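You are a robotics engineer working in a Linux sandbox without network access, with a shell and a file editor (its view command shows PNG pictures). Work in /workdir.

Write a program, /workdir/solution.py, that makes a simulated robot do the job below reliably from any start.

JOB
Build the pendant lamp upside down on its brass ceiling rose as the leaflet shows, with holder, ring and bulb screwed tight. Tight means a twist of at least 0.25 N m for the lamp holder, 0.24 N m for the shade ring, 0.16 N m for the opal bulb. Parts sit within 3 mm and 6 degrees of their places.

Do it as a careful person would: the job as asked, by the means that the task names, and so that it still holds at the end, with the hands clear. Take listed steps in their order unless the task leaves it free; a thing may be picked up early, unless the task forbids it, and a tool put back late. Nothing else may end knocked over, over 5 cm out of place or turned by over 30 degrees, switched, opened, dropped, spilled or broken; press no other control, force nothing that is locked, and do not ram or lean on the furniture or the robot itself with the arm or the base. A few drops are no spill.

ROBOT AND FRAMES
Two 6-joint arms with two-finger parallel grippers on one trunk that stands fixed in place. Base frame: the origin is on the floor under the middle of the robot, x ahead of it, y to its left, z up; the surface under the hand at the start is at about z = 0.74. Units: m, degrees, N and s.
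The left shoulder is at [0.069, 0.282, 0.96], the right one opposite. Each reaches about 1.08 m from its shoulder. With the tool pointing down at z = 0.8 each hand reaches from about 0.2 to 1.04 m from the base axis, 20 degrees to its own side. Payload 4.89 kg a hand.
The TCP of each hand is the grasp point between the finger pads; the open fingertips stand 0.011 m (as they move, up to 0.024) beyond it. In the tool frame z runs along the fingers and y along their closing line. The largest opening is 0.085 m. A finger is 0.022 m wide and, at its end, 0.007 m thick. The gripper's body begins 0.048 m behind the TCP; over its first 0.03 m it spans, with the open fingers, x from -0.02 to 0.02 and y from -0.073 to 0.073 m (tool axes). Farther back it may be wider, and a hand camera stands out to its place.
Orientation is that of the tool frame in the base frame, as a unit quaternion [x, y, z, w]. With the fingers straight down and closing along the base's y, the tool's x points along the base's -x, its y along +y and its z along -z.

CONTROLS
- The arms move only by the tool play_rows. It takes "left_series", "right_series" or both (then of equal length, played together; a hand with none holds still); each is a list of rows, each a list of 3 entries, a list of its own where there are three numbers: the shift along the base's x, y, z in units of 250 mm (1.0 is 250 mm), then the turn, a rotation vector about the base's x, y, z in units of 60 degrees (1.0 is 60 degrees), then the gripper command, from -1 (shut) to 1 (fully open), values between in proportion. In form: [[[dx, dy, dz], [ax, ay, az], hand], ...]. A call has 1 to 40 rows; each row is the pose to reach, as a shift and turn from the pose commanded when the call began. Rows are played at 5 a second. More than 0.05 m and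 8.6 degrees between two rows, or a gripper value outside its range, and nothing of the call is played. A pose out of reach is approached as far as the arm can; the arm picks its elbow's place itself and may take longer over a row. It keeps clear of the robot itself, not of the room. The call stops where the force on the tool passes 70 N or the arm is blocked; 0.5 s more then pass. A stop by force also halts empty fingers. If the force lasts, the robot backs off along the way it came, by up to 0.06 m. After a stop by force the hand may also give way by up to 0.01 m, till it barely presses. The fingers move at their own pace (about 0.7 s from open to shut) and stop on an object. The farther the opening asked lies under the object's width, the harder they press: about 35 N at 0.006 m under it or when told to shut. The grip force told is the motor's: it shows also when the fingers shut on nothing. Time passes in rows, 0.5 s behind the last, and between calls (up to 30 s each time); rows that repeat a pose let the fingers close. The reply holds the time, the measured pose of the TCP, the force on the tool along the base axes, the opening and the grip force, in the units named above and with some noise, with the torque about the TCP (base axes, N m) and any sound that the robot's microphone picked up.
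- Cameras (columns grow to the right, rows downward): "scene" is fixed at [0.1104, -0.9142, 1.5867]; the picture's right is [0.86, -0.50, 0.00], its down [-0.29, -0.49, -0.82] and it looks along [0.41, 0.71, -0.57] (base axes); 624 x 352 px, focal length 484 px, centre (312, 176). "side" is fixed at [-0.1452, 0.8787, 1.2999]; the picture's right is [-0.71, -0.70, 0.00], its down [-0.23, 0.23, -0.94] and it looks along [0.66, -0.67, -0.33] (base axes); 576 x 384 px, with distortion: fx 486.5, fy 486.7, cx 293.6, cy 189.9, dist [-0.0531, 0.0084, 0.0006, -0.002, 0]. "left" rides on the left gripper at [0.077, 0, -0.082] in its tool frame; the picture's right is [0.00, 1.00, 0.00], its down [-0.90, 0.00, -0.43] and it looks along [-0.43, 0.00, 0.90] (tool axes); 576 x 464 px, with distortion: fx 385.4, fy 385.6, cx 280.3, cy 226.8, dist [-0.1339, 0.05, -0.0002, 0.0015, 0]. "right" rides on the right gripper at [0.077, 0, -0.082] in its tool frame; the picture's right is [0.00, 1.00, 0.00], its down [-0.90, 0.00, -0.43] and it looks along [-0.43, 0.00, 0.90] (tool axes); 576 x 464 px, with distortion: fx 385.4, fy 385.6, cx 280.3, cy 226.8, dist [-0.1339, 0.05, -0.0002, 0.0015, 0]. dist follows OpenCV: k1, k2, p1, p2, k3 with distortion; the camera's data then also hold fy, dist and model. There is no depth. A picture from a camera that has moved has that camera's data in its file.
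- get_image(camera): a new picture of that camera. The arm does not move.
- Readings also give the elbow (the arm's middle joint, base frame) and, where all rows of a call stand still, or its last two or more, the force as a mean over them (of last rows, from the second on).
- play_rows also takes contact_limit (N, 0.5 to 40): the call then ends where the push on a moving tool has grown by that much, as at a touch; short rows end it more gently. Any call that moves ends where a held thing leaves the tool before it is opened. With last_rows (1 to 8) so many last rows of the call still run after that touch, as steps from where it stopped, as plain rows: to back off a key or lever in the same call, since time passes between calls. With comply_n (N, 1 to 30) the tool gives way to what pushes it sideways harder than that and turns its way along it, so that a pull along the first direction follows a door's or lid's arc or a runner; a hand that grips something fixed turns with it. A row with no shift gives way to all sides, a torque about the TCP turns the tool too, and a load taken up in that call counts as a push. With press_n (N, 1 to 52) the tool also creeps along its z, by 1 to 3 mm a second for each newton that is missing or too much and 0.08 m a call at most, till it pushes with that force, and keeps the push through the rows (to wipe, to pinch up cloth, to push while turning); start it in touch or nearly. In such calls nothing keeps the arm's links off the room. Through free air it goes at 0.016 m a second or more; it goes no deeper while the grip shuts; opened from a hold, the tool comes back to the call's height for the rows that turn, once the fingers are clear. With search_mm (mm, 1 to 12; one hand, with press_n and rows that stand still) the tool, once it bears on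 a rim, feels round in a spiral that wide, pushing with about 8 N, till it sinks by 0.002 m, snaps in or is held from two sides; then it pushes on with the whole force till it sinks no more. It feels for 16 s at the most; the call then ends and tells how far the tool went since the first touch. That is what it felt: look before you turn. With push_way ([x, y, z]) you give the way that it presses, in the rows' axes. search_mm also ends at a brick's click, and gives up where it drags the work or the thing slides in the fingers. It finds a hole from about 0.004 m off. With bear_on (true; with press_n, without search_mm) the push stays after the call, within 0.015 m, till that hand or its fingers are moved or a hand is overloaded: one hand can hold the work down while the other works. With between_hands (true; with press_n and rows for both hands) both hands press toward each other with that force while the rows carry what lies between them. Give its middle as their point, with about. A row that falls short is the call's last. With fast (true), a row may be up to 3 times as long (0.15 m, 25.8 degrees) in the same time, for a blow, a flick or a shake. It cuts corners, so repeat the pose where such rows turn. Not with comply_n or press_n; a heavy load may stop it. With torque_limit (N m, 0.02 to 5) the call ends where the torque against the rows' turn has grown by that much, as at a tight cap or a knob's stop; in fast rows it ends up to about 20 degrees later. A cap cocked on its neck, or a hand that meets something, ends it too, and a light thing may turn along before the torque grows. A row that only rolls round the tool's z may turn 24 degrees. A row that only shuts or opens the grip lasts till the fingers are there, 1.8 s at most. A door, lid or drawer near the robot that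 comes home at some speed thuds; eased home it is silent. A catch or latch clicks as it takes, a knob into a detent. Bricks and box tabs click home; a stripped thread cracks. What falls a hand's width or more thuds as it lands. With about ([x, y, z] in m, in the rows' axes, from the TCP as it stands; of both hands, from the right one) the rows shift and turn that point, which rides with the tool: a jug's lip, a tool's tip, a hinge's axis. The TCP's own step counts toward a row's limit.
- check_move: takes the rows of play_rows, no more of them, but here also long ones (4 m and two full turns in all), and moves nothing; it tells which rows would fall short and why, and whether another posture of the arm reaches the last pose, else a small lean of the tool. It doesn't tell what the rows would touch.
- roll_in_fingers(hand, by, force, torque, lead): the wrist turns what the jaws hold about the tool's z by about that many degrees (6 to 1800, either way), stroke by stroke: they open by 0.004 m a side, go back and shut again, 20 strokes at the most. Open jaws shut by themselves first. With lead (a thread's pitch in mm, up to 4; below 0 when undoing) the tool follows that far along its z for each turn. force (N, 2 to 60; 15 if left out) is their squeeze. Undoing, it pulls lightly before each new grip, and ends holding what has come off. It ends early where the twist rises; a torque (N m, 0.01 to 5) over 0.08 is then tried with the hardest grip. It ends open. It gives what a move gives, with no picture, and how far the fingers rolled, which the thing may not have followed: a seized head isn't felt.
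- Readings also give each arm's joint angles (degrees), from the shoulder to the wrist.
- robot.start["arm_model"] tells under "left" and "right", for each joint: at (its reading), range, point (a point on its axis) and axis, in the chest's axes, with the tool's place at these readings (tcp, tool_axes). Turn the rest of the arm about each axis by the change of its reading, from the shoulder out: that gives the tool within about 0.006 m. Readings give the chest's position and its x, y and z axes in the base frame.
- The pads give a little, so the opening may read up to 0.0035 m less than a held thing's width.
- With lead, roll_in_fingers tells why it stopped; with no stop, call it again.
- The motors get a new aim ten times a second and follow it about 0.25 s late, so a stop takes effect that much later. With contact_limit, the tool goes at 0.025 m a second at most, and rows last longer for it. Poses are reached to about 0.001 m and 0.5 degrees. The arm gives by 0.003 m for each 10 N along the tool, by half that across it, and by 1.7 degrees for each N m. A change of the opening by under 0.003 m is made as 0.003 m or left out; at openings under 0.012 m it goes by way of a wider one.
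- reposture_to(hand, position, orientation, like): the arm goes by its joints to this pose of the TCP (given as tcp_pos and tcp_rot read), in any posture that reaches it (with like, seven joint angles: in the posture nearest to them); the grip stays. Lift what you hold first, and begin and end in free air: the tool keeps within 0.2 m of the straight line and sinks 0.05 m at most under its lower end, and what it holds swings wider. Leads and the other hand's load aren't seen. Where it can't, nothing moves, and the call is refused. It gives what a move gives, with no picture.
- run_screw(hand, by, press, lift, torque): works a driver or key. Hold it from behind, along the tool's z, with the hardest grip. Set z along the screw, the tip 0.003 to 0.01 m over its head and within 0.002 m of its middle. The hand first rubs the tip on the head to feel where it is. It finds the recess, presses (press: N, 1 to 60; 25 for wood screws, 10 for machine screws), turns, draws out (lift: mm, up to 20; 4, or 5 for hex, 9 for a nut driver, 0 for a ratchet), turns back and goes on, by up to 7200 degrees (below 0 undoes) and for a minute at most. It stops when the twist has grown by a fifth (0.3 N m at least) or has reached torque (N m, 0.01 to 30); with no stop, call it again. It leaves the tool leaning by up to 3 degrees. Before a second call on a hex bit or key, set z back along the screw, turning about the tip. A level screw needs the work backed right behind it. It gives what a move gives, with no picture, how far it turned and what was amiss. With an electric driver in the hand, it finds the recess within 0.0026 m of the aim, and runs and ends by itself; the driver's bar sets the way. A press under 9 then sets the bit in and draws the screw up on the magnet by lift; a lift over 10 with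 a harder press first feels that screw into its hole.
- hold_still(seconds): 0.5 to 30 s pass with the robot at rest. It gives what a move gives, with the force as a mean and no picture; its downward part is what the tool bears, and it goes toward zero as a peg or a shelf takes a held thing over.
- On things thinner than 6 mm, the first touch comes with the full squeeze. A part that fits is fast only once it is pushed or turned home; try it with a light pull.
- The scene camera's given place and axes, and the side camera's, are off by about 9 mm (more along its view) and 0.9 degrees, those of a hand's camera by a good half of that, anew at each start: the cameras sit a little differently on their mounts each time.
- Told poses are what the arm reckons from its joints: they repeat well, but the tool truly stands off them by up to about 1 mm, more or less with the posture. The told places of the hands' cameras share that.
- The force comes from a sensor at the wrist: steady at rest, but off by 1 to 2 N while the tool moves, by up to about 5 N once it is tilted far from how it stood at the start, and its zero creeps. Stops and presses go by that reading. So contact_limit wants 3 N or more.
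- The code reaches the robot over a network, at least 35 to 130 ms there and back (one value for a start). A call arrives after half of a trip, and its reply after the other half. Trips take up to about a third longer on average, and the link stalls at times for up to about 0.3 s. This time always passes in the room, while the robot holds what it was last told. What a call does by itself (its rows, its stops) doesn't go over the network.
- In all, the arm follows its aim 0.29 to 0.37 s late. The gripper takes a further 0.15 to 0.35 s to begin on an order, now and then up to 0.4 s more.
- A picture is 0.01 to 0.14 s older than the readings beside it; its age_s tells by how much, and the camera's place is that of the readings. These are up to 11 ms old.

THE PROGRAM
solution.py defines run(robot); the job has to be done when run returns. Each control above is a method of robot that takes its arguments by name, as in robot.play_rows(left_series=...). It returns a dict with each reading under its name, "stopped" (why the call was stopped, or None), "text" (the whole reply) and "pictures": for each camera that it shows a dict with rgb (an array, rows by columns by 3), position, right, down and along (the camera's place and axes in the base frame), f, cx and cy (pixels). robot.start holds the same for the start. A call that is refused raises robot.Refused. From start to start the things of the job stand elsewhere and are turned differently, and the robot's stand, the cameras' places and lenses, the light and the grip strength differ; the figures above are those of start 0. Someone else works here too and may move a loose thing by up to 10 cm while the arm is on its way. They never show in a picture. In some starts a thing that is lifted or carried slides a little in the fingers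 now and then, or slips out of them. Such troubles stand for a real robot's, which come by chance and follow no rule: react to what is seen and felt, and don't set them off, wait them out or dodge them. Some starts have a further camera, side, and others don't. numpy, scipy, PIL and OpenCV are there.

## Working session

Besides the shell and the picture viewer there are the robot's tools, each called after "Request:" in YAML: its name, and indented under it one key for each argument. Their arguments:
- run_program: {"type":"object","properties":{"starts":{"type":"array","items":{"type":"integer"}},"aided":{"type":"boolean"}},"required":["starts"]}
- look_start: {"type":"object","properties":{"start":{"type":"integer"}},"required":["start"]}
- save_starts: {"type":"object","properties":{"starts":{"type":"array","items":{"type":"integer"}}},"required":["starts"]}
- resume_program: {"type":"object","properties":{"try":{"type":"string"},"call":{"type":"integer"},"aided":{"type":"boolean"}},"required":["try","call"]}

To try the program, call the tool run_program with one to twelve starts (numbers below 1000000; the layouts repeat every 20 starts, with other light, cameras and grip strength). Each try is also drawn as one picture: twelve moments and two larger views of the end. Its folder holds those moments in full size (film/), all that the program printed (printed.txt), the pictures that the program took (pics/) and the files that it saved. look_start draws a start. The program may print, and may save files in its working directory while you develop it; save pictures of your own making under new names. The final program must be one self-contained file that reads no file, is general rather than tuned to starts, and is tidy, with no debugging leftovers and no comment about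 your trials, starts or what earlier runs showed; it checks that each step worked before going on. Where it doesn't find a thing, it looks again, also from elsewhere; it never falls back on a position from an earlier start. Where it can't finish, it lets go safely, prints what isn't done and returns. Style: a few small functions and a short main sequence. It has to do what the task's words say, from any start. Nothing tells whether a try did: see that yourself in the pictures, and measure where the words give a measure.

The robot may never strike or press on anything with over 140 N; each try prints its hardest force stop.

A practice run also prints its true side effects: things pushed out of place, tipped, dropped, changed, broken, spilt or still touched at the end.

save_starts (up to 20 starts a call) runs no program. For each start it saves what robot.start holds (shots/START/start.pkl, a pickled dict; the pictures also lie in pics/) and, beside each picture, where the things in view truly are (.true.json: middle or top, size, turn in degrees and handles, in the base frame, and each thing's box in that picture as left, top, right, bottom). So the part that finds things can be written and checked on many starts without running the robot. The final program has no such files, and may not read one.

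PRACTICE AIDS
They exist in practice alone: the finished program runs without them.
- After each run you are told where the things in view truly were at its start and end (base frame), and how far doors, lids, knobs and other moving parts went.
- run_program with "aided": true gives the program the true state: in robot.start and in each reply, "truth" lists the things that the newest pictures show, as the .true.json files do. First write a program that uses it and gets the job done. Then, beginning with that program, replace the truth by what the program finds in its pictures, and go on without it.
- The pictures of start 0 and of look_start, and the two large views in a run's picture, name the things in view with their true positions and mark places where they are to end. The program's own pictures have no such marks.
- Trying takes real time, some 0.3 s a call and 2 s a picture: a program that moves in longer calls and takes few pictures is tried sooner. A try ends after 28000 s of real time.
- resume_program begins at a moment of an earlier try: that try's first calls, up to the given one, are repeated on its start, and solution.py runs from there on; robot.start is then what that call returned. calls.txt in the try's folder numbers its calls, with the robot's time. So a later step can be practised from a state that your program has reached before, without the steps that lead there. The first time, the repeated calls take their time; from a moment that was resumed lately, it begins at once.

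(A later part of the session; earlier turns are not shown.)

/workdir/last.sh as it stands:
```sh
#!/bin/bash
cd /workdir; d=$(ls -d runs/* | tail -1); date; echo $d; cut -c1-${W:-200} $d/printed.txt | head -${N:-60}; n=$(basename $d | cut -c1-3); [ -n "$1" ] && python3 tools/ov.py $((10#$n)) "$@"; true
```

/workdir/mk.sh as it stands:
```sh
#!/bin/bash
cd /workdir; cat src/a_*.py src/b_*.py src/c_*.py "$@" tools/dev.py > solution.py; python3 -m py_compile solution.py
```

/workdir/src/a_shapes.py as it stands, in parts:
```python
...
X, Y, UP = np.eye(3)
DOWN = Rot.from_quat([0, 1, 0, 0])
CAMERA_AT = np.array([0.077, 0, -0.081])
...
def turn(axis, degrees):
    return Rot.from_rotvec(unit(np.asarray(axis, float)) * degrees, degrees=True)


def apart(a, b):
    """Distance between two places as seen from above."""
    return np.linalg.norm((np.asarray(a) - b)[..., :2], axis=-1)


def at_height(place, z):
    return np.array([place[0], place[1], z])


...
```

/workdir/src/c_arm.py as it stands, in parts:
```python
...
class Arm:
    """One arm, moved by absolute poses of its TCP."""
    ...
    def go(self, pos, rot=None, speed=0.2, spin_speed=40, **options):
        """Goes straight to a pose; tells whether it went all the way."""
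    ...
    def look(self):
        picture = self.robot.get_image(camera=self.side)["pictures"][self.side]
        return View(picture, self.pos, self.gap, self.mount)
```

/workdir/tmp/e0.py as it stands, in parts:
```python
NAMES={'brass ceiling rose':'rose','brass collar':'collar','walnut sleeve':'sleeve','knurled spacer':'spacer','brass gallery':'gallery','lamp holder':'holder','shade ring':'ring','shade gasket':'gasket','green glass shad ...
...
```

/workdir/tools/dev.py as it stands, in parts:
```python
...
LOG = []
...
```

```bash
cd /workdir && ./last.sh 0.8 4
```

```text
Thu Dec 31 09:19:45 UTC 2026
runs/012_start0
<block [ 565.5 -310.6  740. ] ax [0. 0. 1.] s0.98>
<bulb [ 534.9 -256.1  752.8] ax [0.009 0.976 0.218] s0.93>
at         t587 r [ 535.3 -201.   770.2] [-31.3  31.7  85.3] F [ 0.2 -0.2  0.6] T [ 0.12 -0.03  0.02] gap 75.2 0.0 w -57.3  
grip       t590 r [ 535.3 -200.9  770.4] [-31.2  31.5  85.3] F [ 0.1 -0.2  0.5] T [ 0.1  -0.03  0.04] gap 46.8 20.6 w -57.3  
lift       t593 r [ 535.7 -201.3  850.6] [-31.2  31.5  85.3] F [-1.1  0.  -0.8] T [-0.01 -0.18  0.11] gap 46.8 20.0 w -57.4  
held was <bulb [30.9 -0.3 49. ] ax [-0.606  0.003 -0.796] s0.00> is <bulb [30.5 -0.7 48.3] ax [-0.605  0.007 -0.796] s0.90>
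over       t600 r [ 560.7 -310.3  833.1] [  0.3 -37.2   0.2] F [1.5 1.  0.2] T [-0.09  0.12 -0.09] gap 46.8 20.5 w -3.4  
held was <bulb [30.5 -0.7 48.3] ax [-0.605  0.007 -0.796] s0.90> is <bulb [30.4 -0.8 48.8] ax [-0.613  0.01  -0.79 ] s0.79>
<block [ 564.3 -310.7  740. ] ax [0. 0. 1.] s0.93> <bulb [ 566.1 -310.9  775.8] ax [0.009 0.006 1.   ] s0.79>
down       t606 r [ 560.  -310.1  819.7] [  0.5 -37.    0.2] F [1.2 1.4 0.8] T [-0.14  0.15 -0.14] gap 46.8 20.4 w -3.5 stop 4 (right): the force on the tool changed by as much as was asked 
foot z 0.022425317310179715
held was <bulb [30.4 -0.8 48.8] ax [-0.613  0.01  -0.79 ] s0.79> is <bulb [30.6 -0.9 48.5] ax [-0.613  0.013 -0.79 ] s0.88>
<bulb [ 564.9 -310.6  762.6] ax [0.012 0.008 1.   ] s0.88>
[('bulb', [0.565, -0.31, 0.781], 176.0, 1), ('block', [0.565, -0.31, 0.752], -90.0, 0)]
<bulb [ 567.4 -309.3  744.2] ax [-0.036 -0.029  0.999] s0.90>
grip       t622 r [ 565.3 -311.3  800.7] [ 0.3 -0.2  0. ] F [0.2 1.1 2.4] T [-0.17  0.14 -0.01] gap 46.4 20.0 w -3.0  
lift       t625 r [ 565.4 -311.   849.7] [0.1 0.5 0. ] F [ 0.   1.7 -0.8] T [-0.23  0.   -0.03] gap 46.4 20.3 w -2.9  
held was <bulb [-1.9  1.7 56.5] ax [ 0.032 -0.023 -0.999] s0.00> is <bulb [-0.   0.9 56. ] ax [-0.    -0.025 -1.   ] s0.58>
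held was <bulb [-0.   0.9 56. ] ax [-0.    -0.025 -1.   ] s0.58> is <bulb [ 1.2  0.2 56.3] ax [-0.032 -0.013 -0.999] s0.74>
[<holder [708.2 -61.3 829. ] ax [0. 0. 1.] s0.90>, <shade [708.3 -61.1 858. ] ax [0. 0. 1.] s0.98>, <ring [708.4 -61.3 865.5] ax [0. 0. 1.] s0.73>]
down       t639 r [709.3 -61.2 934.3] [0.3 0.1 0. ] F [-1.6  2.5  1. ] T [-0.28  0.08 -0.03] gap 46.4 20.7 w 18.4 stop 7 (right): the force on the tool changed by as much as was asked 
foot z 0.13796116540303904
held was <bulb [ 1.2  0.2 56.3] ax [-0.032 -0.013 -0.999] s0.74> is <bulb [ 0.1 -0.3 56.2] ax [-0.004 -0.001 -1.   ] s0.71>
[('holder', [0.709, -0.061, 0.857], 58.0, 0), ('bulb', [0.709, -0.061, 0.914], 175.0, 0)]
turn       t643 r [709.8 -61.6 932.7] [   0.4   -0.1 -141.6] F [0.7 3.4 4.2] T [-0.09  0.09  0.03] gap 46.4 20.4 w 160.1  
[('rose', [0.71, -0.061, 0.789], -32.0, 0), ('bulb', [0.71, -0.061, 0.913], 33.0, 0)]
turn       t663 r [709.8 -61.6 914.3] [   0.3   -0.3 -141.7] F [ 3.2 -0.5  2.1] T [-0.11  0.1   0.03] gap 45.1 1.9 w 160.3  
[('rose', [0.71, -0.061, 0.789], -33.0, 0), ('bulb', [0.71, -0.061, 0.91], 85.0, 0)]
turn       t683 r [709.6 -61.  911. ] [  -0.3    0.3 -141.6] F [-2.6 -1.5  4.8] T [-0.18  0.05  0.03] gap 46.0 20.5 w 160.0  
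[('rose', [0.71, -0.061, 0.79], -33.0, 0), ('bulb', [0.71, -0.061, 0.907], 134.0, 0)]
turn       t705 r [708.9 -59.9 908.4] [   0.1    0.  -140.8] F [-0.1  1.5  0.4] T [-0.15 -0.09 -0.1 ] gap 46.4 20.0 w 159.4 stop 26 (right): the torque grew by the amount asked 
[('rose', [0.71, -0.059, 0.789], -43.0, 0), ('bulb', [0.71, -0.059, 0.904], -175.0, 0)]
again      t716 r [709.3 -60.2 909.7] [ -0.   -0.2 168.7] F [0.4 3.5 0.3] T [-0.06 -0.07 -0.03] gap 44.7 2.6 w -150.2  
tight      t718 r [709.2 -60.9 904. ] [ -0.5  -0.2 164.8] F [0.6 1.1 0.4] T [-0.14  0.06 -0.01] gap 54.4 0.6 w -146.3  
tight      t719 r [709.1 -60.  902.2] [ -0.   -0.  160.9] F [-1.3  3.3  5.9] T [-0.11 -0.01  0.  ] gap 46.4 31.8 w -142.3  
tight      t720 r [709.5 -60.2 901.7] [ -0.6  -0.2 157.2] F [0.5 3.3 8.3] T [-0.29 -0.04  0.22] gap 47.3 18.7 w -138.7  
tight      t721 r [710.1 -61.  901.9] [ -0.6  -0.  153.1] F [1.9 2.1 6.6] T [-0.3  -0.08  0.23] gap 47.3 18.2 w -134.5  
tight      t722 r [709.9 -61.3 901.9] [ -0.3   0.2 149.1] F [ 0.  -0.1 10.3] T [-0.26  0.    0.28] gap 47.3 18.3 w -130.6  
tight      t724 r [709.9 -61.  901.9] [ -0.5   0.3 145.3] F [-0.9  1.1  8.7] T [-0.26 -0.02  0.26] gap 47.3 18.1 w -126.8  
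tight      t725 r [709.7 -61.4 901.9] [ -0.6   0.3 141.1] F [ 0.5 -0.2  7.5] T [-0.21  0.08  0.3 ] gap 46.8 18.0 w -122.5  
tight      t726 r [709.6 -61.3 901.9] [ -0.3   0.1 137.4] F [-0.6  0.1  8.4] T [-0.17  0.08  0.33] gap 46.8 17.9 w -118.8  
[('rose', [0.711, -0.063, 0.789], -56.0, 0), ('bulb', [0.711, -0.063, 0.904], 158.0, 0)]
                                                                                                                                                                                                        
```

View /workdir/tmp/a.png

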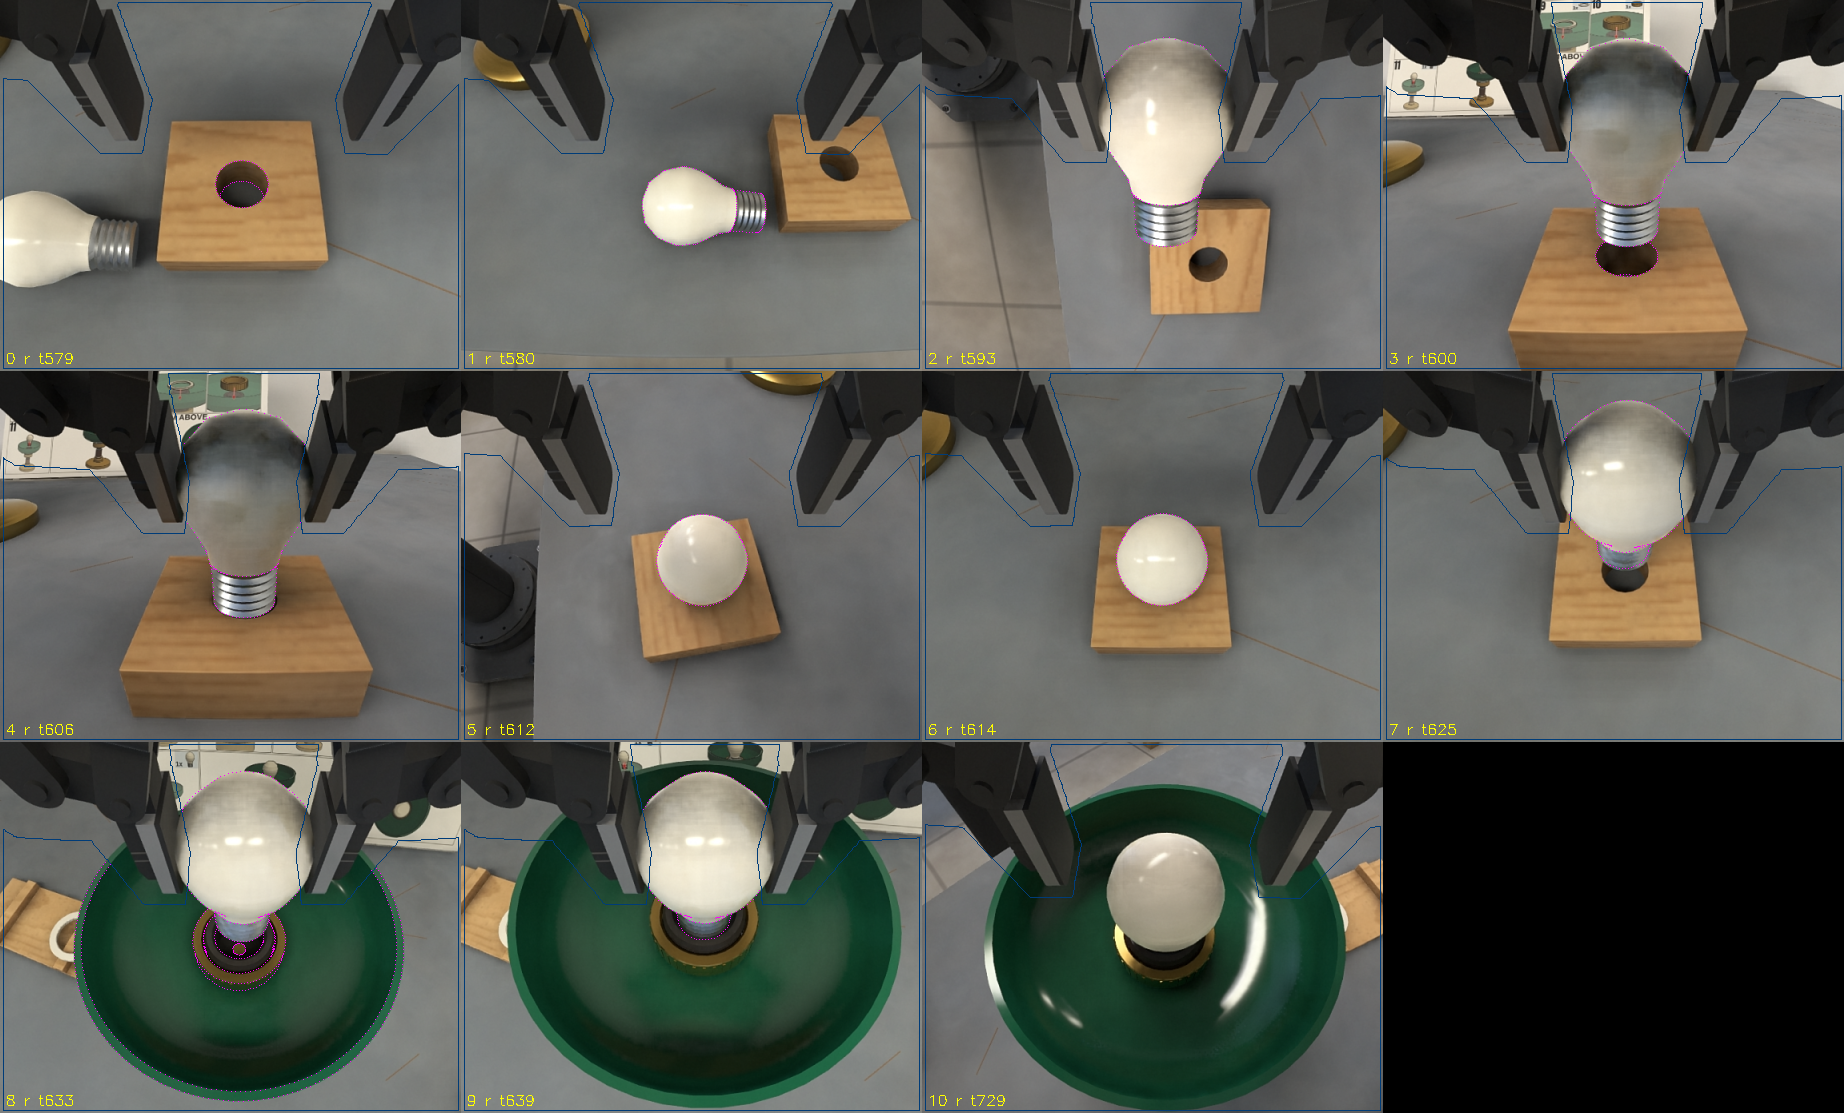

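```bash
cd /workdir && cat > tmp/e5.py <<'E'

def run(robot):
    L,R=Arm(robot,'left'),Arm(robot,'right'); T={}
    gi=robot.get_image
    class Rb:
        start=robot.start
        play_rows=staticmethod(robot.play_rows)
        @staticmethod
        def get_image(camera):
            r=gi(camera=camera); Rb.truth=r['truth']
            for t in r['truth']: T[t['name']]=t
            return r
    L.robot=R.robot=Rb
    def shot(a,tag):
        v=a.look(); LOG[-1]['truth']=Rb.truth; LOG[-1]['tag']=tag
    def home(a): a.go(np.array([.5,a.shoulder[1],1.08]),DOWN)
    home(L); home(R)
    for a in (L,R):
        s=np.sign(a.shoulder[1]); rot=turn(Y,15)*DOWN
        for y in (.42,.24,.06):
            a.go(np.array([.62,s*y,1.19])-rot.apply(CAMERA_AT),rot); shot(a,'survey')
        rose=np.array(T['brass ceiling rose']['centre']); d=apart(rose,a.shoulder); hub=at_height(a.shoulder+(rose-a.shoulder)*min(1,.84/d),.885)
        a.go(hub+UP*.05,DOWN)
        for yaw in (-80,0,80):
            a.go(hub,turn(UP,yaw)*DOWN); shot(a,'cal')
        a.go(at_height(a.aim,.95),DOWN)
        t=min((T[n] for n in T if NAMES.get(n) in('gallery','ring','collar','block')),key=lambda t:apart(t['centre'],a.shoulder))
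        a.go(at_height(t['centre'],.95))
        for yaw in (-90,0,90):
            a.go(at_height(t['centre'],.83),turn(UP,yaw)*DOWN); shot(a,'val '+NAMES[t['name']])
        a.go(at_height(a.aim,1.0),DOWN)
        if a is R and 'pendant leaflet' in T:
            c=np.array(T['pendant leaflet']['centre']); print(T['pendant leaflet']); rot=turn(Y,-30)*DOWN
            a.go(c+[-.27,0,.19]-rot.apply(CAMERA_AT)+[0.02,0,.04],rot); shot(a,'leaflet')
        home(a)
E
./mk.sh tmp/e0.py tmp/e5.py
```

```text
(no output)
```

Request:
run_program:
  starts: [20,21,22,23,24,25,26,27,28,29]
  aided: true

```text
start 20: the program ran to its end; ended at 79 s after 50 calls; force stops 0; side effects: none; picture: runs/013_start20/film.png
truly, at the start (base frame, m): brass ceiling rose middle [0.707, -0.062, 0.789], turned -17.0 degrees; brass collar middle [0.547, 0.011, 0.748], turned 63.0 degrees; walnut sleeve middle [0.785, 0.295, 0.757], turned -116.0 degrees; knurled spacer middle [0.641, 0.339, 0.747], turned -71.0 degrees; brass gallery middle [0.633, 0.101, 0.75], turned -91.0 degrees; shade gasket middle [0.793, 0.187, 0.757], turned -110.0 degrees; shade gasket middle [0.761, 0.101, 0.757], turned -110.0 degrees; green glass shade middle [0.734, -0.273, 0.764], turned -11.0 degrees; lamp holder middle [0.59, 0.266, 0.768], turned 88.0 degrees; shade ring middle [0.532, 0.115, 0.747], turned -116.0 degrees; opal bulb middle [0.535, -0.22, 0.761], turned -105.0 degrees; bulb holder middle [0.565, -0.31, 0.752], turned -90.0 degrees; gasket holder middle [0.777, 0.144, 0.747], turned -110.0 degrees
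truly, at the end (base frame, m): brass ceiling rose middle [0.707, -0.062, 0.789], turned -17.0 degrees; brass collar middle [0.547, 0.011, 0.748], turned 63.0 degrees; walnut sleeve middle [0.785, 0.295, 0.757], turned -116.0 degrees; knurled spacer middle [0.641, 0.339, 0.747], turned -71.0 degrees; brass gallery middle [0.633, 0.101, 0.75], turned -91.0 degrees; shade gasket middle [0.793, 0.187, 0.757], turned -110.0 degrees; shade gasket middle [0.761, 0.101, 0.757], turned -110.0 degrees; green glass shade middle [0.734, -0.273, 0.764], turned -11.0 degrees; lamp holder middle [0.59, 0.266, 0.768], turned 88.0 degrees; shade ring middle [0.532, 0.115, 0.747], turned -116.0 degrees; opal bulb middle [0.535, -0.22, 0.761], turned -105.0 degrees; bulb holder middle [0.565, -0.31, 0.752], turned -90.0 degrees
{'name': 'pendant leaflet', 'centre': [1.002, -0.141, 0.873], 'size': [0.42, 0.193, 0.265], 'yaw': -94.0, 'tilt': 0, 'foot_top_z': [0.74, 1.005]}

start 21: the program ran to its end; ended at 79 s after 50 calls; force stops 0; side effects: none; picture: runs/013_start21/film.png
truly, at the start (base frame, m): brass ceiling rose middle [0.748, 0.065, 0.789], turned 67.0 degrees; brass collar middle [0.709, 0.181, 0.748], turned 116.0 degrees; walnut sleeve middle [0.577, 0.1, 0.757], turned -1.0 degrees; knurled spacer middle [0.967, 0.189, 0.747], turned 82.0 degrees; brass gallery middle [0.875, 0.101, 0.75], turned 177.0 degrees; shade gasket middle [0.832, 0.311, 0.757], turned -79.0 degrees; shade gasket middle [0.85, 0.221, 0.757], turned -79.0 degrees; green glass shade middle [0.863, -0.184, 0.764], turned -56.0 degrees; lamp holder middle [0.706, 0.28, 0.768], turned -166.0 degrees; shade ring middle [0.608, -0.118, 0.747], turned -9.0 degrees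; opal bulb middle [0.677, -0.163, 0.761], turned 158.0 degrees; bulb holder middle [0.665, -0.26, 0.752], turned -90.0 degrees
truly, at the end (base frame, m): brass ceiling rose middle [0.748, 0.065, 0.789], turned 67.0 degrees; brass collar middle [0.709, 0.181, 0.748], turned 116.0 degrees; walnut sleeve middle [0.577, 0.1, 0.757], turned -1.0 degrees; knurled spacer middle [0.967, 0.189, 0.747], turned 82.0 degrees; brass gallery middle [0.875, 0.101, 0.75], turned 177.0 degrees; shade gasket middle [0.832, 0.311, 0.757], turned -79.0 degrees; shade gasket middle [0.85, 0.221, 0.757], turned -79.0 degrees; green glass shade middle [0.863, -0.184, 0.764], turned -56.0 degrees; lamp holder middle [0.706, 0.28, 0.768], turned -166.0 degrees; shade ring middle [0.608, -0.118, 0.747], turned -9.0 degrees; opal bulb middle [0.677, -0.163, 0.761], turned 158.0 degrees; bulb holder middle [0.665, -0.26, 0.752], turned -90.0 degrees
{'name': 'pendant leaflet', 'centre': [1.138, -0.02, 0.873], 'size': [0.42, 0.193, 0.265], 'yaw': -91.0, 'tilt': 0, 'foot_top_z': [0.74, 1.005]}

start 22: the program ran to its end; ended at 80 s after 50 calls; force stops 0; side effects: none; picture: runs/013_start22/film.png
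truly, at the start (base frame, m): brass ceiling rose middle [0.674, -0.086, 0.789], turned 144.0 degrees; brass collar middle [0.61, 0.134, 0.748], turned -145.0 degrees; walnut sleeve middle [0.76, 0.263, 0.757], turned -13.0 degrees; knurled spacer middle [0.711, 0.205, 0.747], turned 9.0 degrees; brass gallery middle [0.769, 0.402, 0.75], turned -70.0 degrees; shade gasket middle [0.884, 0.228, 0.757], turned -88.0 degrees; shade gasket middle [0.887, 0.136, 0.757], turned -88.0 degrees; green glass shade middle [0.834, -0.35, 0.764], turned 135.0 degrees; lamp holder middle [0.767, 0.07, 0.768], turned 41.0 degrees; shade ring middle [0.865, 0.019, 0.747], turned -170.0 degrees; opal bulb middle [0.835, -0.104, 0.761], turned -4.0 degrees; bulb holder middle [0.665, -0.26, 0.752], turned -90.0 degrees; gasket holder middle [0.885, 0.182, 0.747], turned -88.0 degrees
truly, at the end (base frame, m): brass ceiling rose middle [0.726, -0.14, 0.789], turned 143.0 degrees; brass collar middle [0.61, 0.134, 0.748], turned -145.0 degrees; walnut sleeve middle [0.76, 0.263, 0.757], turned -13.0 degrees; knurled spacer middle [0.711, 0.205, 0.747], turned 9.0 degrees; brass gallery middle [0.769, 0.402, 0.75], turned -70.0 degrees; shade gasket middle [0.884, 0.228, 0.757], turned -88.0 degrees; shade gasket middle [0.887, 0.136, 0.757], turned -88.0 degrees; green glass shade middle [0.834, -0.35, 0.764], turned 135.0 degrees; lamp holder middle [0.767, 0.07, 0.768], turned 41.0 degrees; shade ring middle [0.865, 0.019, 0.747], turned -170.0 degrees; opal bulb middle [0.835, -0.104, 0.761], turned -4.0 degrees; bulb holder middle [0.665, -0.26, 0.752], turned -90.0 degrees
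{'name': 'pendant leaflet', 'centre': [1.082, 0.043, 0.873], 'size': [0.42, 0.193, 0.265], 'yaw': -86.0, 'tilt': 0, 'foot_top_z': [0.74, 1.005]}

start 23: the program ran to its end; ended at 79 s after 50 calls; force stops 0; side effects: none; picture: runs/013_start23/film.png
truly, at the start (base frame, m): brass ceiling rose middle [0.744, 0.062, 0.789], turned -100.0 degrees; brass collar middle [0.868, 0.211, 0.748], turned 37.0 degrees; walnut sleeve middle [0.754, 0.272, 0.757], turned 164.0 degrees; knurled spacer middle [0.607, 0.228, 0.747], turned 69.0 degrees; brass gallery middle [0.919, 0.026, 0.75], turned -158.0 degrees; shade gasket middle [0.911, 0.392, 0.757], turned -105.0 degrees; shade gasket middle [0.887, 0.303, 0.757], turned -105.0 degrees; green glass shade middle [0.808, -0.246, 0.764], turned 176.0 degrees; lamp holder middle [0.672, 0.387, 0.768], turned -110.0 degrees; shade ring middle [0.607, 0.002, 0.747], turned -55.0 degrees; opal bulb middle [0.679, -0.275, 0.761], turned 1.0 degrees; bulb holder middle [0.665, -0.16, 0.752], turned -90.0 degrees; gasket holder middle [0.899, 0.348, 0.747], turned -105.0 degrees
truly, at the end (base frame, m): brass ceiling rose middle [0.744, 0.062, 0.789], turned -100.0 degrees; brass collar middle [0.868, 0.211, 0.748], turned 37.0 degrees; walnut sleeve middle [0.754, 0.272, 0.757], turned 164.0 degrees; knurled spacer middle [0.607, 0.228, 0.747], turned 69.0 degrees; brass gallery middle [0.919, 0.026, 0.75], turned -158.0 degrees; shade gasket middle [0.911, 0.392, 0.757], turned -105.0 degrees; shade gasket middle [0.887, 0.303, 0.757], turned -105.0 degrees; green glass shade middle [0.808, -0.246, 0.764], turned 176.0 degrees; lamp holder middle [0.672, 0.387, 0.768], turned -110.0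 degrees; shade ring middle [0.607, 0.002, 0.747], turned -55.0 degrees; opal bulb middle [0.679, -0.275, 0.761], turned 1.0 degrees; bulb holder middle [0.665, -0.16, 0.752], turned -90.0 degrees
{'name': 'pendant leaflet', 'centre': [1.108, 0.087, 0.873], 'size': [0.42, 0.193, 0.265], 'yaw': -80.0, 'tilt': 0, 'foot_top_z': [0.74, 1.005]}

start 24: the program ran to its end; ended at 82 s after 50 calls; force stops 0; side effects: none; picture: runs/013_start24/film.png
truly, at the start (base frame, m): brass ceiling rose middle [0.8, 0.097, 0.789], turned 76.0 degrees; brass collar middle [0.916, -0.001, 0.748], turned -107.0 degrees; walnut sleeve middle [0.97, 0.313, 0.757], turned 48.0 degrees; knurled spacer middle [0.636, 0.323, 0.747], turned -32.0 degrees; brass gallery middle [0.683, 0.237, 0.75], turned 3.0 degrees; shade gasket middle [0.888, 0.347, 0.757], turned -96.0 degrees; shade gasket middle [0.879, 0.256, 0.757], turned -96.0 degrees; green glass shade middle [0.809, -0.168, 0.764], turned 87.0 degrees; lamp holder middle [0.59, 0.193, 0.768], turned -175.0 degrees; shade ring middle [0.923, 0.159, 0.747], turned 62.0 degrees; opal bulb middle [0.642, 0.026, 0.76], turned 68.0 degrees; bulb holder middle [0.665, -0.21, 0.752], turned -90.0 degrees
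truly, at the end (base frame, m): brass ceiling rose middle [0.8, 0.097, 0.789], turned 76.0 degrees; brass collar middle [0.916, -0.001, 0.748], turned -107.0 degrees; walnut sleeve middle [0.97, 0.313, 0.757], turned 48.0 degrees; knurled spacer middle [0.636, 0.323, 0.747], turned -32.0 degrees; brass gallery middle [0.683, 0.237, 0.75], turned 3.0 degrees; shade gasket middle [0.888, 0.347, 0.757], turned -96.0 degrees; shade gasket middle [0.879, 0.256, 0.757], turned -96.0 degrees; green glass shade middle [0.809, -0.168, 0.764], turned 87.0 degrees; lamp holder middle [0.59, 0.193, 0.768], turned -175.0 degrees; shade ring middle [0.923, 0.159, 0.747], turned 62.0 degrees; opal bulb middle [0.642, 0.026, 0.76], turned 68.0 degrees
{'name': 'pendant leaflet', 'centre': [1.123, 0.123, 0.873], 'size': [0.42, 0.193, 0.265], 'yaw': -85.0, 'tilt': 0, 'foot_top_z': [0.74, 1.005]}

start 25: the program ran to its end; ended at 83 s after 50 calls; force stops 0; side effects: none; picture: runs/013_start25/film.png
truly, at the start (base frame, m): brass ceiling rose middle [0.526, -0.074, 0.789], turned -25.0 degrees; brass collar middle [0.667, 0.034, 0.748], turned -116.0 degrees; walnut sleeve middle [0.532, 0.247, 0.757], turned -3.0 degrees; knurled spacer middle [0.558, 0.327, 0.747], turned 31.0 degrees; brass gallery middle [0.505, 0.395, 0.75], turned -168.0 degrees; shade gasket middle [0.795, 0.314, 0.757], turned -60.0 degrees; shade gasket middle [0.84, 0.235, 0.757], turned -60.0 degrees; green glass shade middle [0.794, -0.202, 0.764], turned -120.0 degrees; lamp holder middle [0.649, 0.461, 0.768], turned -136.0 degrees; shade ring middle [0.828, 0.055, 0.747], turned 45.0 degrees; opal bulb middle [0.616, -0.291, 0.761], turned 102.0 degrees; bulb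 holder middle [0.565, -0.21, 0.752], turned -90.0 degrees; gasket holder middle [0.817, 0.275, 0.747], turned -60.0 degrees
truly, at the end (base frame, m): brass ceiling rose middle [0.575, -0.09, 0.789], turned -24.0 degrees; brass collar middle [0.667, 0.034, 0.748], turned -116.0 degrees; walnut sleeve middle [0.532, 0.247, 0.757], turned -3.0 degrees; knurled spacer middle [0.558, 0.327, 0.747], turned 31.0 degrees; brass gallery middle [0.505, 0.395, 0.75], turned -168.0 degrees; shade gasket middle [0.795, 0.314, 0.757], turned -60.0 degrees; shade gasket middle [0.84, 0.235, 0.757], turned -60.0 degrees; green glass shade middle [0.794, -0.202, 0.764], turned -120.0 degrees; lamp holder middle [0.649, 0.461, 0.768], turned -136.0 degrees; shade ring middle [0.828, 0.055, 0.747], turned 45.0 degrees; opal bulb middle [0.616, -0.291, 0.761], turned 102.0 degrees; bulb holder middle [0.565, -0.21, 0.752], turned -90.0 degrees
{'name': 'pendant leaflet', 'centre': [1.023, 0.0, 0.873], 'size': [0.42, 0.193, 0.265], 'yaw': -91.0, 'tilt': 0, 'foot_top_z': [0.74, 1.005]}

start 26: the program ran to its end; ended at 83 s after 48 calls; force stops 0; side effects: none; picture: runs/013_start26/film.png
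truly, at the start (base frame, m): brass ceiling rose middle [0.629, 0.155, 0.789], turned 27.0 degrees; brass collar middle [0.748, 0.434, 0.748], turned -142.0 degrees; walnut sleeve middle [0.895, 0.422, 0.757], turned -107.0 degrees; knurled spacer middle [0.66, 0.324, 0.747], turned -87.0 degrees; brass gallery middle [0.771, 0.247, 0.75], turned 165.0 degrees; shade gasket middle [0.878, 0.282, 0.757], turned -89.0 degrees; shade gasket middle [0.88, 0.19, 0.757], turned -89.0 degrees; green glass shade middle [0.803, 0.033, 0.764], turned 93.0 degrees; lamp holder middle [0.783, 0.354, 0.768], turned -103.0 degrees; shade ring middle [0.904, -0.161, 0.747], turned 23.0 degrees; opal bulb middle [0.644, -0.048, 0.761], turned 174.0 degrees; bulb holder middle [0.665, -0.21, 0.752], turned -90.0 degrees
truly, at the end (base frame, m): brass ceiling rose middle [0.639, 0.246, 0.789], turned 26.0 degrees; brass collar middle [0.748, 0.434, 0.748], turned -142.0 degrees; walnut sleeve middle [0.895, 0.422, 0.757], turned -107.0 degrees; knurled spacer middle [0.66, 0.324, 0.747], turned -87.0 degrees; brass gallery middle [0.771, 0.247, 0.75], turned 165.0 degrees; shade gasket middle [0.878, 0.282, 0.757], turned -89.0 degrees; shade gasket middle [0.88, 0.19, 0.757], turned -89.0 degrees; green glass shade middle [0.803, 0.033, 0.764], turned 93.0 degrees; lamp holder middle [0.783, 0.354, 0.768], turned -103.0 degrees; shade ring middle [0.904, -0.161, 0.747], turned 23.0 degrees; opal bulb middle [0.644, -0.048, 0.761], turned 174.0 degrees; bulb holder middle [0.665, -0.21, 0.752], turned -90.0 degrees

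start 27: the program ran to its end; ended at 86 s after 50 calls; force stops 0; side effects: none; picture: runs/013_start27/film.png
truly, at the start (base frame, m): brass ceiling rose middle [0.783, -0.021, 0.789], turned 144.0 degrees; brass collar middle [0.75, 0.327, 0.748], turned 106.0 degrees; walnut sleeve middle [0.638, -0.133, 0.757], turned -72.0 degrees; knurled spacer middle [0.646, 0.223, 0.747], turned -91.0 degrees; brass gallery middle [0.594, 0.048, 0.75], turned -102.0 degrees; shade gasket middle [0.782, 0.216, 0.757], turned -76.0 degrees; shade gasket middle [0.804, 0.127, 0.757], turned -76.0 degrees; green glass shade middle [0.744, -0.286, 0.764], turned -72.0 degrees; lamp holder middle [0.536, 0.2, 0.768], turned 40.0 degrees; shade ring middle [0.577, -0.411, 0.747], turned 119.0 degrees; opal bulb middle [0.545, -0.121, 0.761], turned 155.0 degrees; bulb holder middle [0.565, -0.31, 0.752], turned -90.0 degrees
truly, at the end (base frame, m): brass ceiling rose middle [0.783, -0.021, 0.789], turned 144.0 degrees; brass collar middle [0.75, 0.327, 0.748], turned 106.0 degrees; walnut sleeve middle [0.638, -0.133, 0.757], turned -72.0 degrees; knurled spacer middle [0.646, 0.223, 0.747], turned -91.0 degrees; brass gallery middle [0.594, 0.048, 0.75], turned -102.0 degrees; shade gasket middle [0.782, 0.216, 0.757], turned -76.0 degrees; shade gasket middle [0.804, 0.127, 0.757], turned -76.0 degrees; green glass shade middle [0.744, -0.286, 0.764], turned -72.0 degrees; lamp holder middle [0.536, 0.2, 0.768], turned 40.0 degrees; shade ring middle [0.577, -0.411, 0.747], turned 119.0 degrees; opal bulb middle [0.545, -0.121, 0.761], turned 155.0 degrees; bulb holder middle [0.565, -0.31, 0.752], turned -90.0 degrees
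{'name': 'pendant leaflet', 'centre': [1.011, -0.096, 0.873], 'size': [0.42, 0.193, 0.265], 'yaw': -95.0, 'tilt': 0, 'foot_top_z': [0.74, 1.005]}

start 28: the program ran to its end; ended at 82 s after 50 calls; force stops 0; side effects: none; picture: runs/013_start28/film.png
truly, at the start (base frame, m): brass ceiling rose middle [0.798, -0.011, 0.789], turned 102.0 degrees; brass collar middle [0.523, 0.237, 0.748], turned 150.0 degrees; walnut sleeve middle [0.501, 0.135, 0.757], turned 43.0 degrees; knurled spacer middle [0.571, 0.419, 0.747], turned -37.0 degrees; brass gallery middle [0.556, 0.009, 0.75], turned 42.0 degrees; shade gasket middle [0.671, 0.257, 0.757], turned -124.0 degrees; shade gasket middle [0.62, 0.181, 0.757], turned -124.0 degrees; green glass shade middle [0.732, -0.197, 0.764], turned 69.0 degrees; lamp holder middle [0.656, -0.04, 0.768], turned 152.0 degrees; shade ring middle [0.532, -0.091, 0.747], turned -80.0 degrees; opal bulb middle [0.499, -0.172, 0.761], turned 34.0 degrees; bulb holder middle [0.565, -0.21, 0.752], turned -90.0 degrees; gasket holder middle [0.646, 0.219, 0.747], turned -124.0 degrees
truly, at the end (base frame, m): brass ceiling rose middle [0.798, -0.011, 0.789], turned 102.0 degrees; brass collar middle [0.523, 0.237, 0.748], turned 150.0 degrees; walnut sleeve middle [0.501, 0.135, 0.757], turned 43.0 degrees; knurled spacer middle [0.571, 0.419, 0.747], turned -37.0 degrees; brass gallery middle [0.556, 0.009, 0.75], turned 42.0 degrees; shade gasket middle [0.671, 0.257, 0.757], turned -124.0 degrees; shade gasket middle [0.62, 0.181, 0.757], turned -124.0 degrees; green glass shade middle [0.732, -0.197, 0.764], turned 69.0 degrees; lamp holder middle [0.656, -0.04, 0.768], turned 152.0 degrees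; shade ring middle [0.532, -0.091, 0.747], turned -80.0 degrees; opal bulb middle [0.499, -0.172, 0.761], turned 34.0 degrees; bulb holder middle [0.565, -0.21, 0.752], turned -90.0 degrees; gasket holder middle [0.646, 0.219, 0.747], turned -124.0 degrees
{'name': 'pendant leaflet', 'centre': [1.024, 0.013, 0.873], 'size': [0.42, 0.193, 0.265], 'yaw': -85.0, 'tilt': 0, 'foot_top_z': [0.74, 1.005]}

start 29: the program ran to its end; ended at 81 s after 50 calls; force stops 0; side effects: none; picture: runs/013_start29/film.png
truly, at the start (base frame, m): brass ceiling rose middle [0.844, 0.04, 0.789], turned -80.0 degrees; brass collar middle [0.74, 0.065, 0.748], turned -88.0 degrees; walnut sleeve middle [0.907, 0.153, 0.757], turned 52.0 degrees; knurled spacer middle [0.894, 0.332, 0.747], turned 36.0 degrees; brass gallery middle [0.71, -0.01, 0.75], turned -29.0 degrees; shade gasket middle [0.714, 0.323, 0.757], turned -89.0 degrees; shade gasket middle [0.716, 0.231, 0.757], turned -89.0 degrees; green glass shade middle [0.831, -0.164, 0.764], turned -91.0 degrees; lamp holder middle [0.642, 0.419, 0.768], turned 179.0 degrees; shade ring middle [0.601, -0.003, 0.747], turned 83.0 degrees; opal bulb middle [0.702, -0.182, 0.76], turned 32.0 degrees; bulb holder middle [0.615, -0.21, 0.752], turned -90.0 degrees; gasket holder middle [0.715, 0.277, 0.747], turned -89.0 degrees
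truly, at the end (base frame, m): brass ceiling rose middle [0.844, 0.04, 0.789], turned -80.0 degrees; brass collar middle [0.74, 0.065, 0.748], turned -88.0 degrees; walnut sleeve middle [0.907, 0.153, 0.757], turned 52.0 degrees; knurled spacer middle [0.894, 0.332, 0.747], turned 36.0 degrees; brass gallery middle [0.71, -0.01, 0.75], turned -29.0 degrees; shade gasket middle [0.714, 0.323, 0.757], turned -89.0 degrees; shade gasket middle [0.716, 0.231, 0.757], turned -89.0 degrees; green glass shade middle [0.831, -0.164, 0.764], turned -91.0 degrees; lamp holder middle [0.642, 0.419, 0.768], turned 179.0 degrees; shade ring middle [0.601, -0.003, 0.747], turned 83.0 degrees; opal bulb middle [0.702, -0.182, 0.76], turned 32.0 degrees; bulb holder middle [0.615, -0.21, 0.752], turned -90.0 degrees; gasket holder middle [0.715, 0.277, 0.747], turned -89.0 degrees
{'name': 'pendant leaflet', 'centre': [1.055, 0.019, 0.873], 'size': [0.42, 0.193, 0.265], 'yaw': -89.0, 'tilt': 0, 'foot_top_z': [0.74, 1.005]}
```

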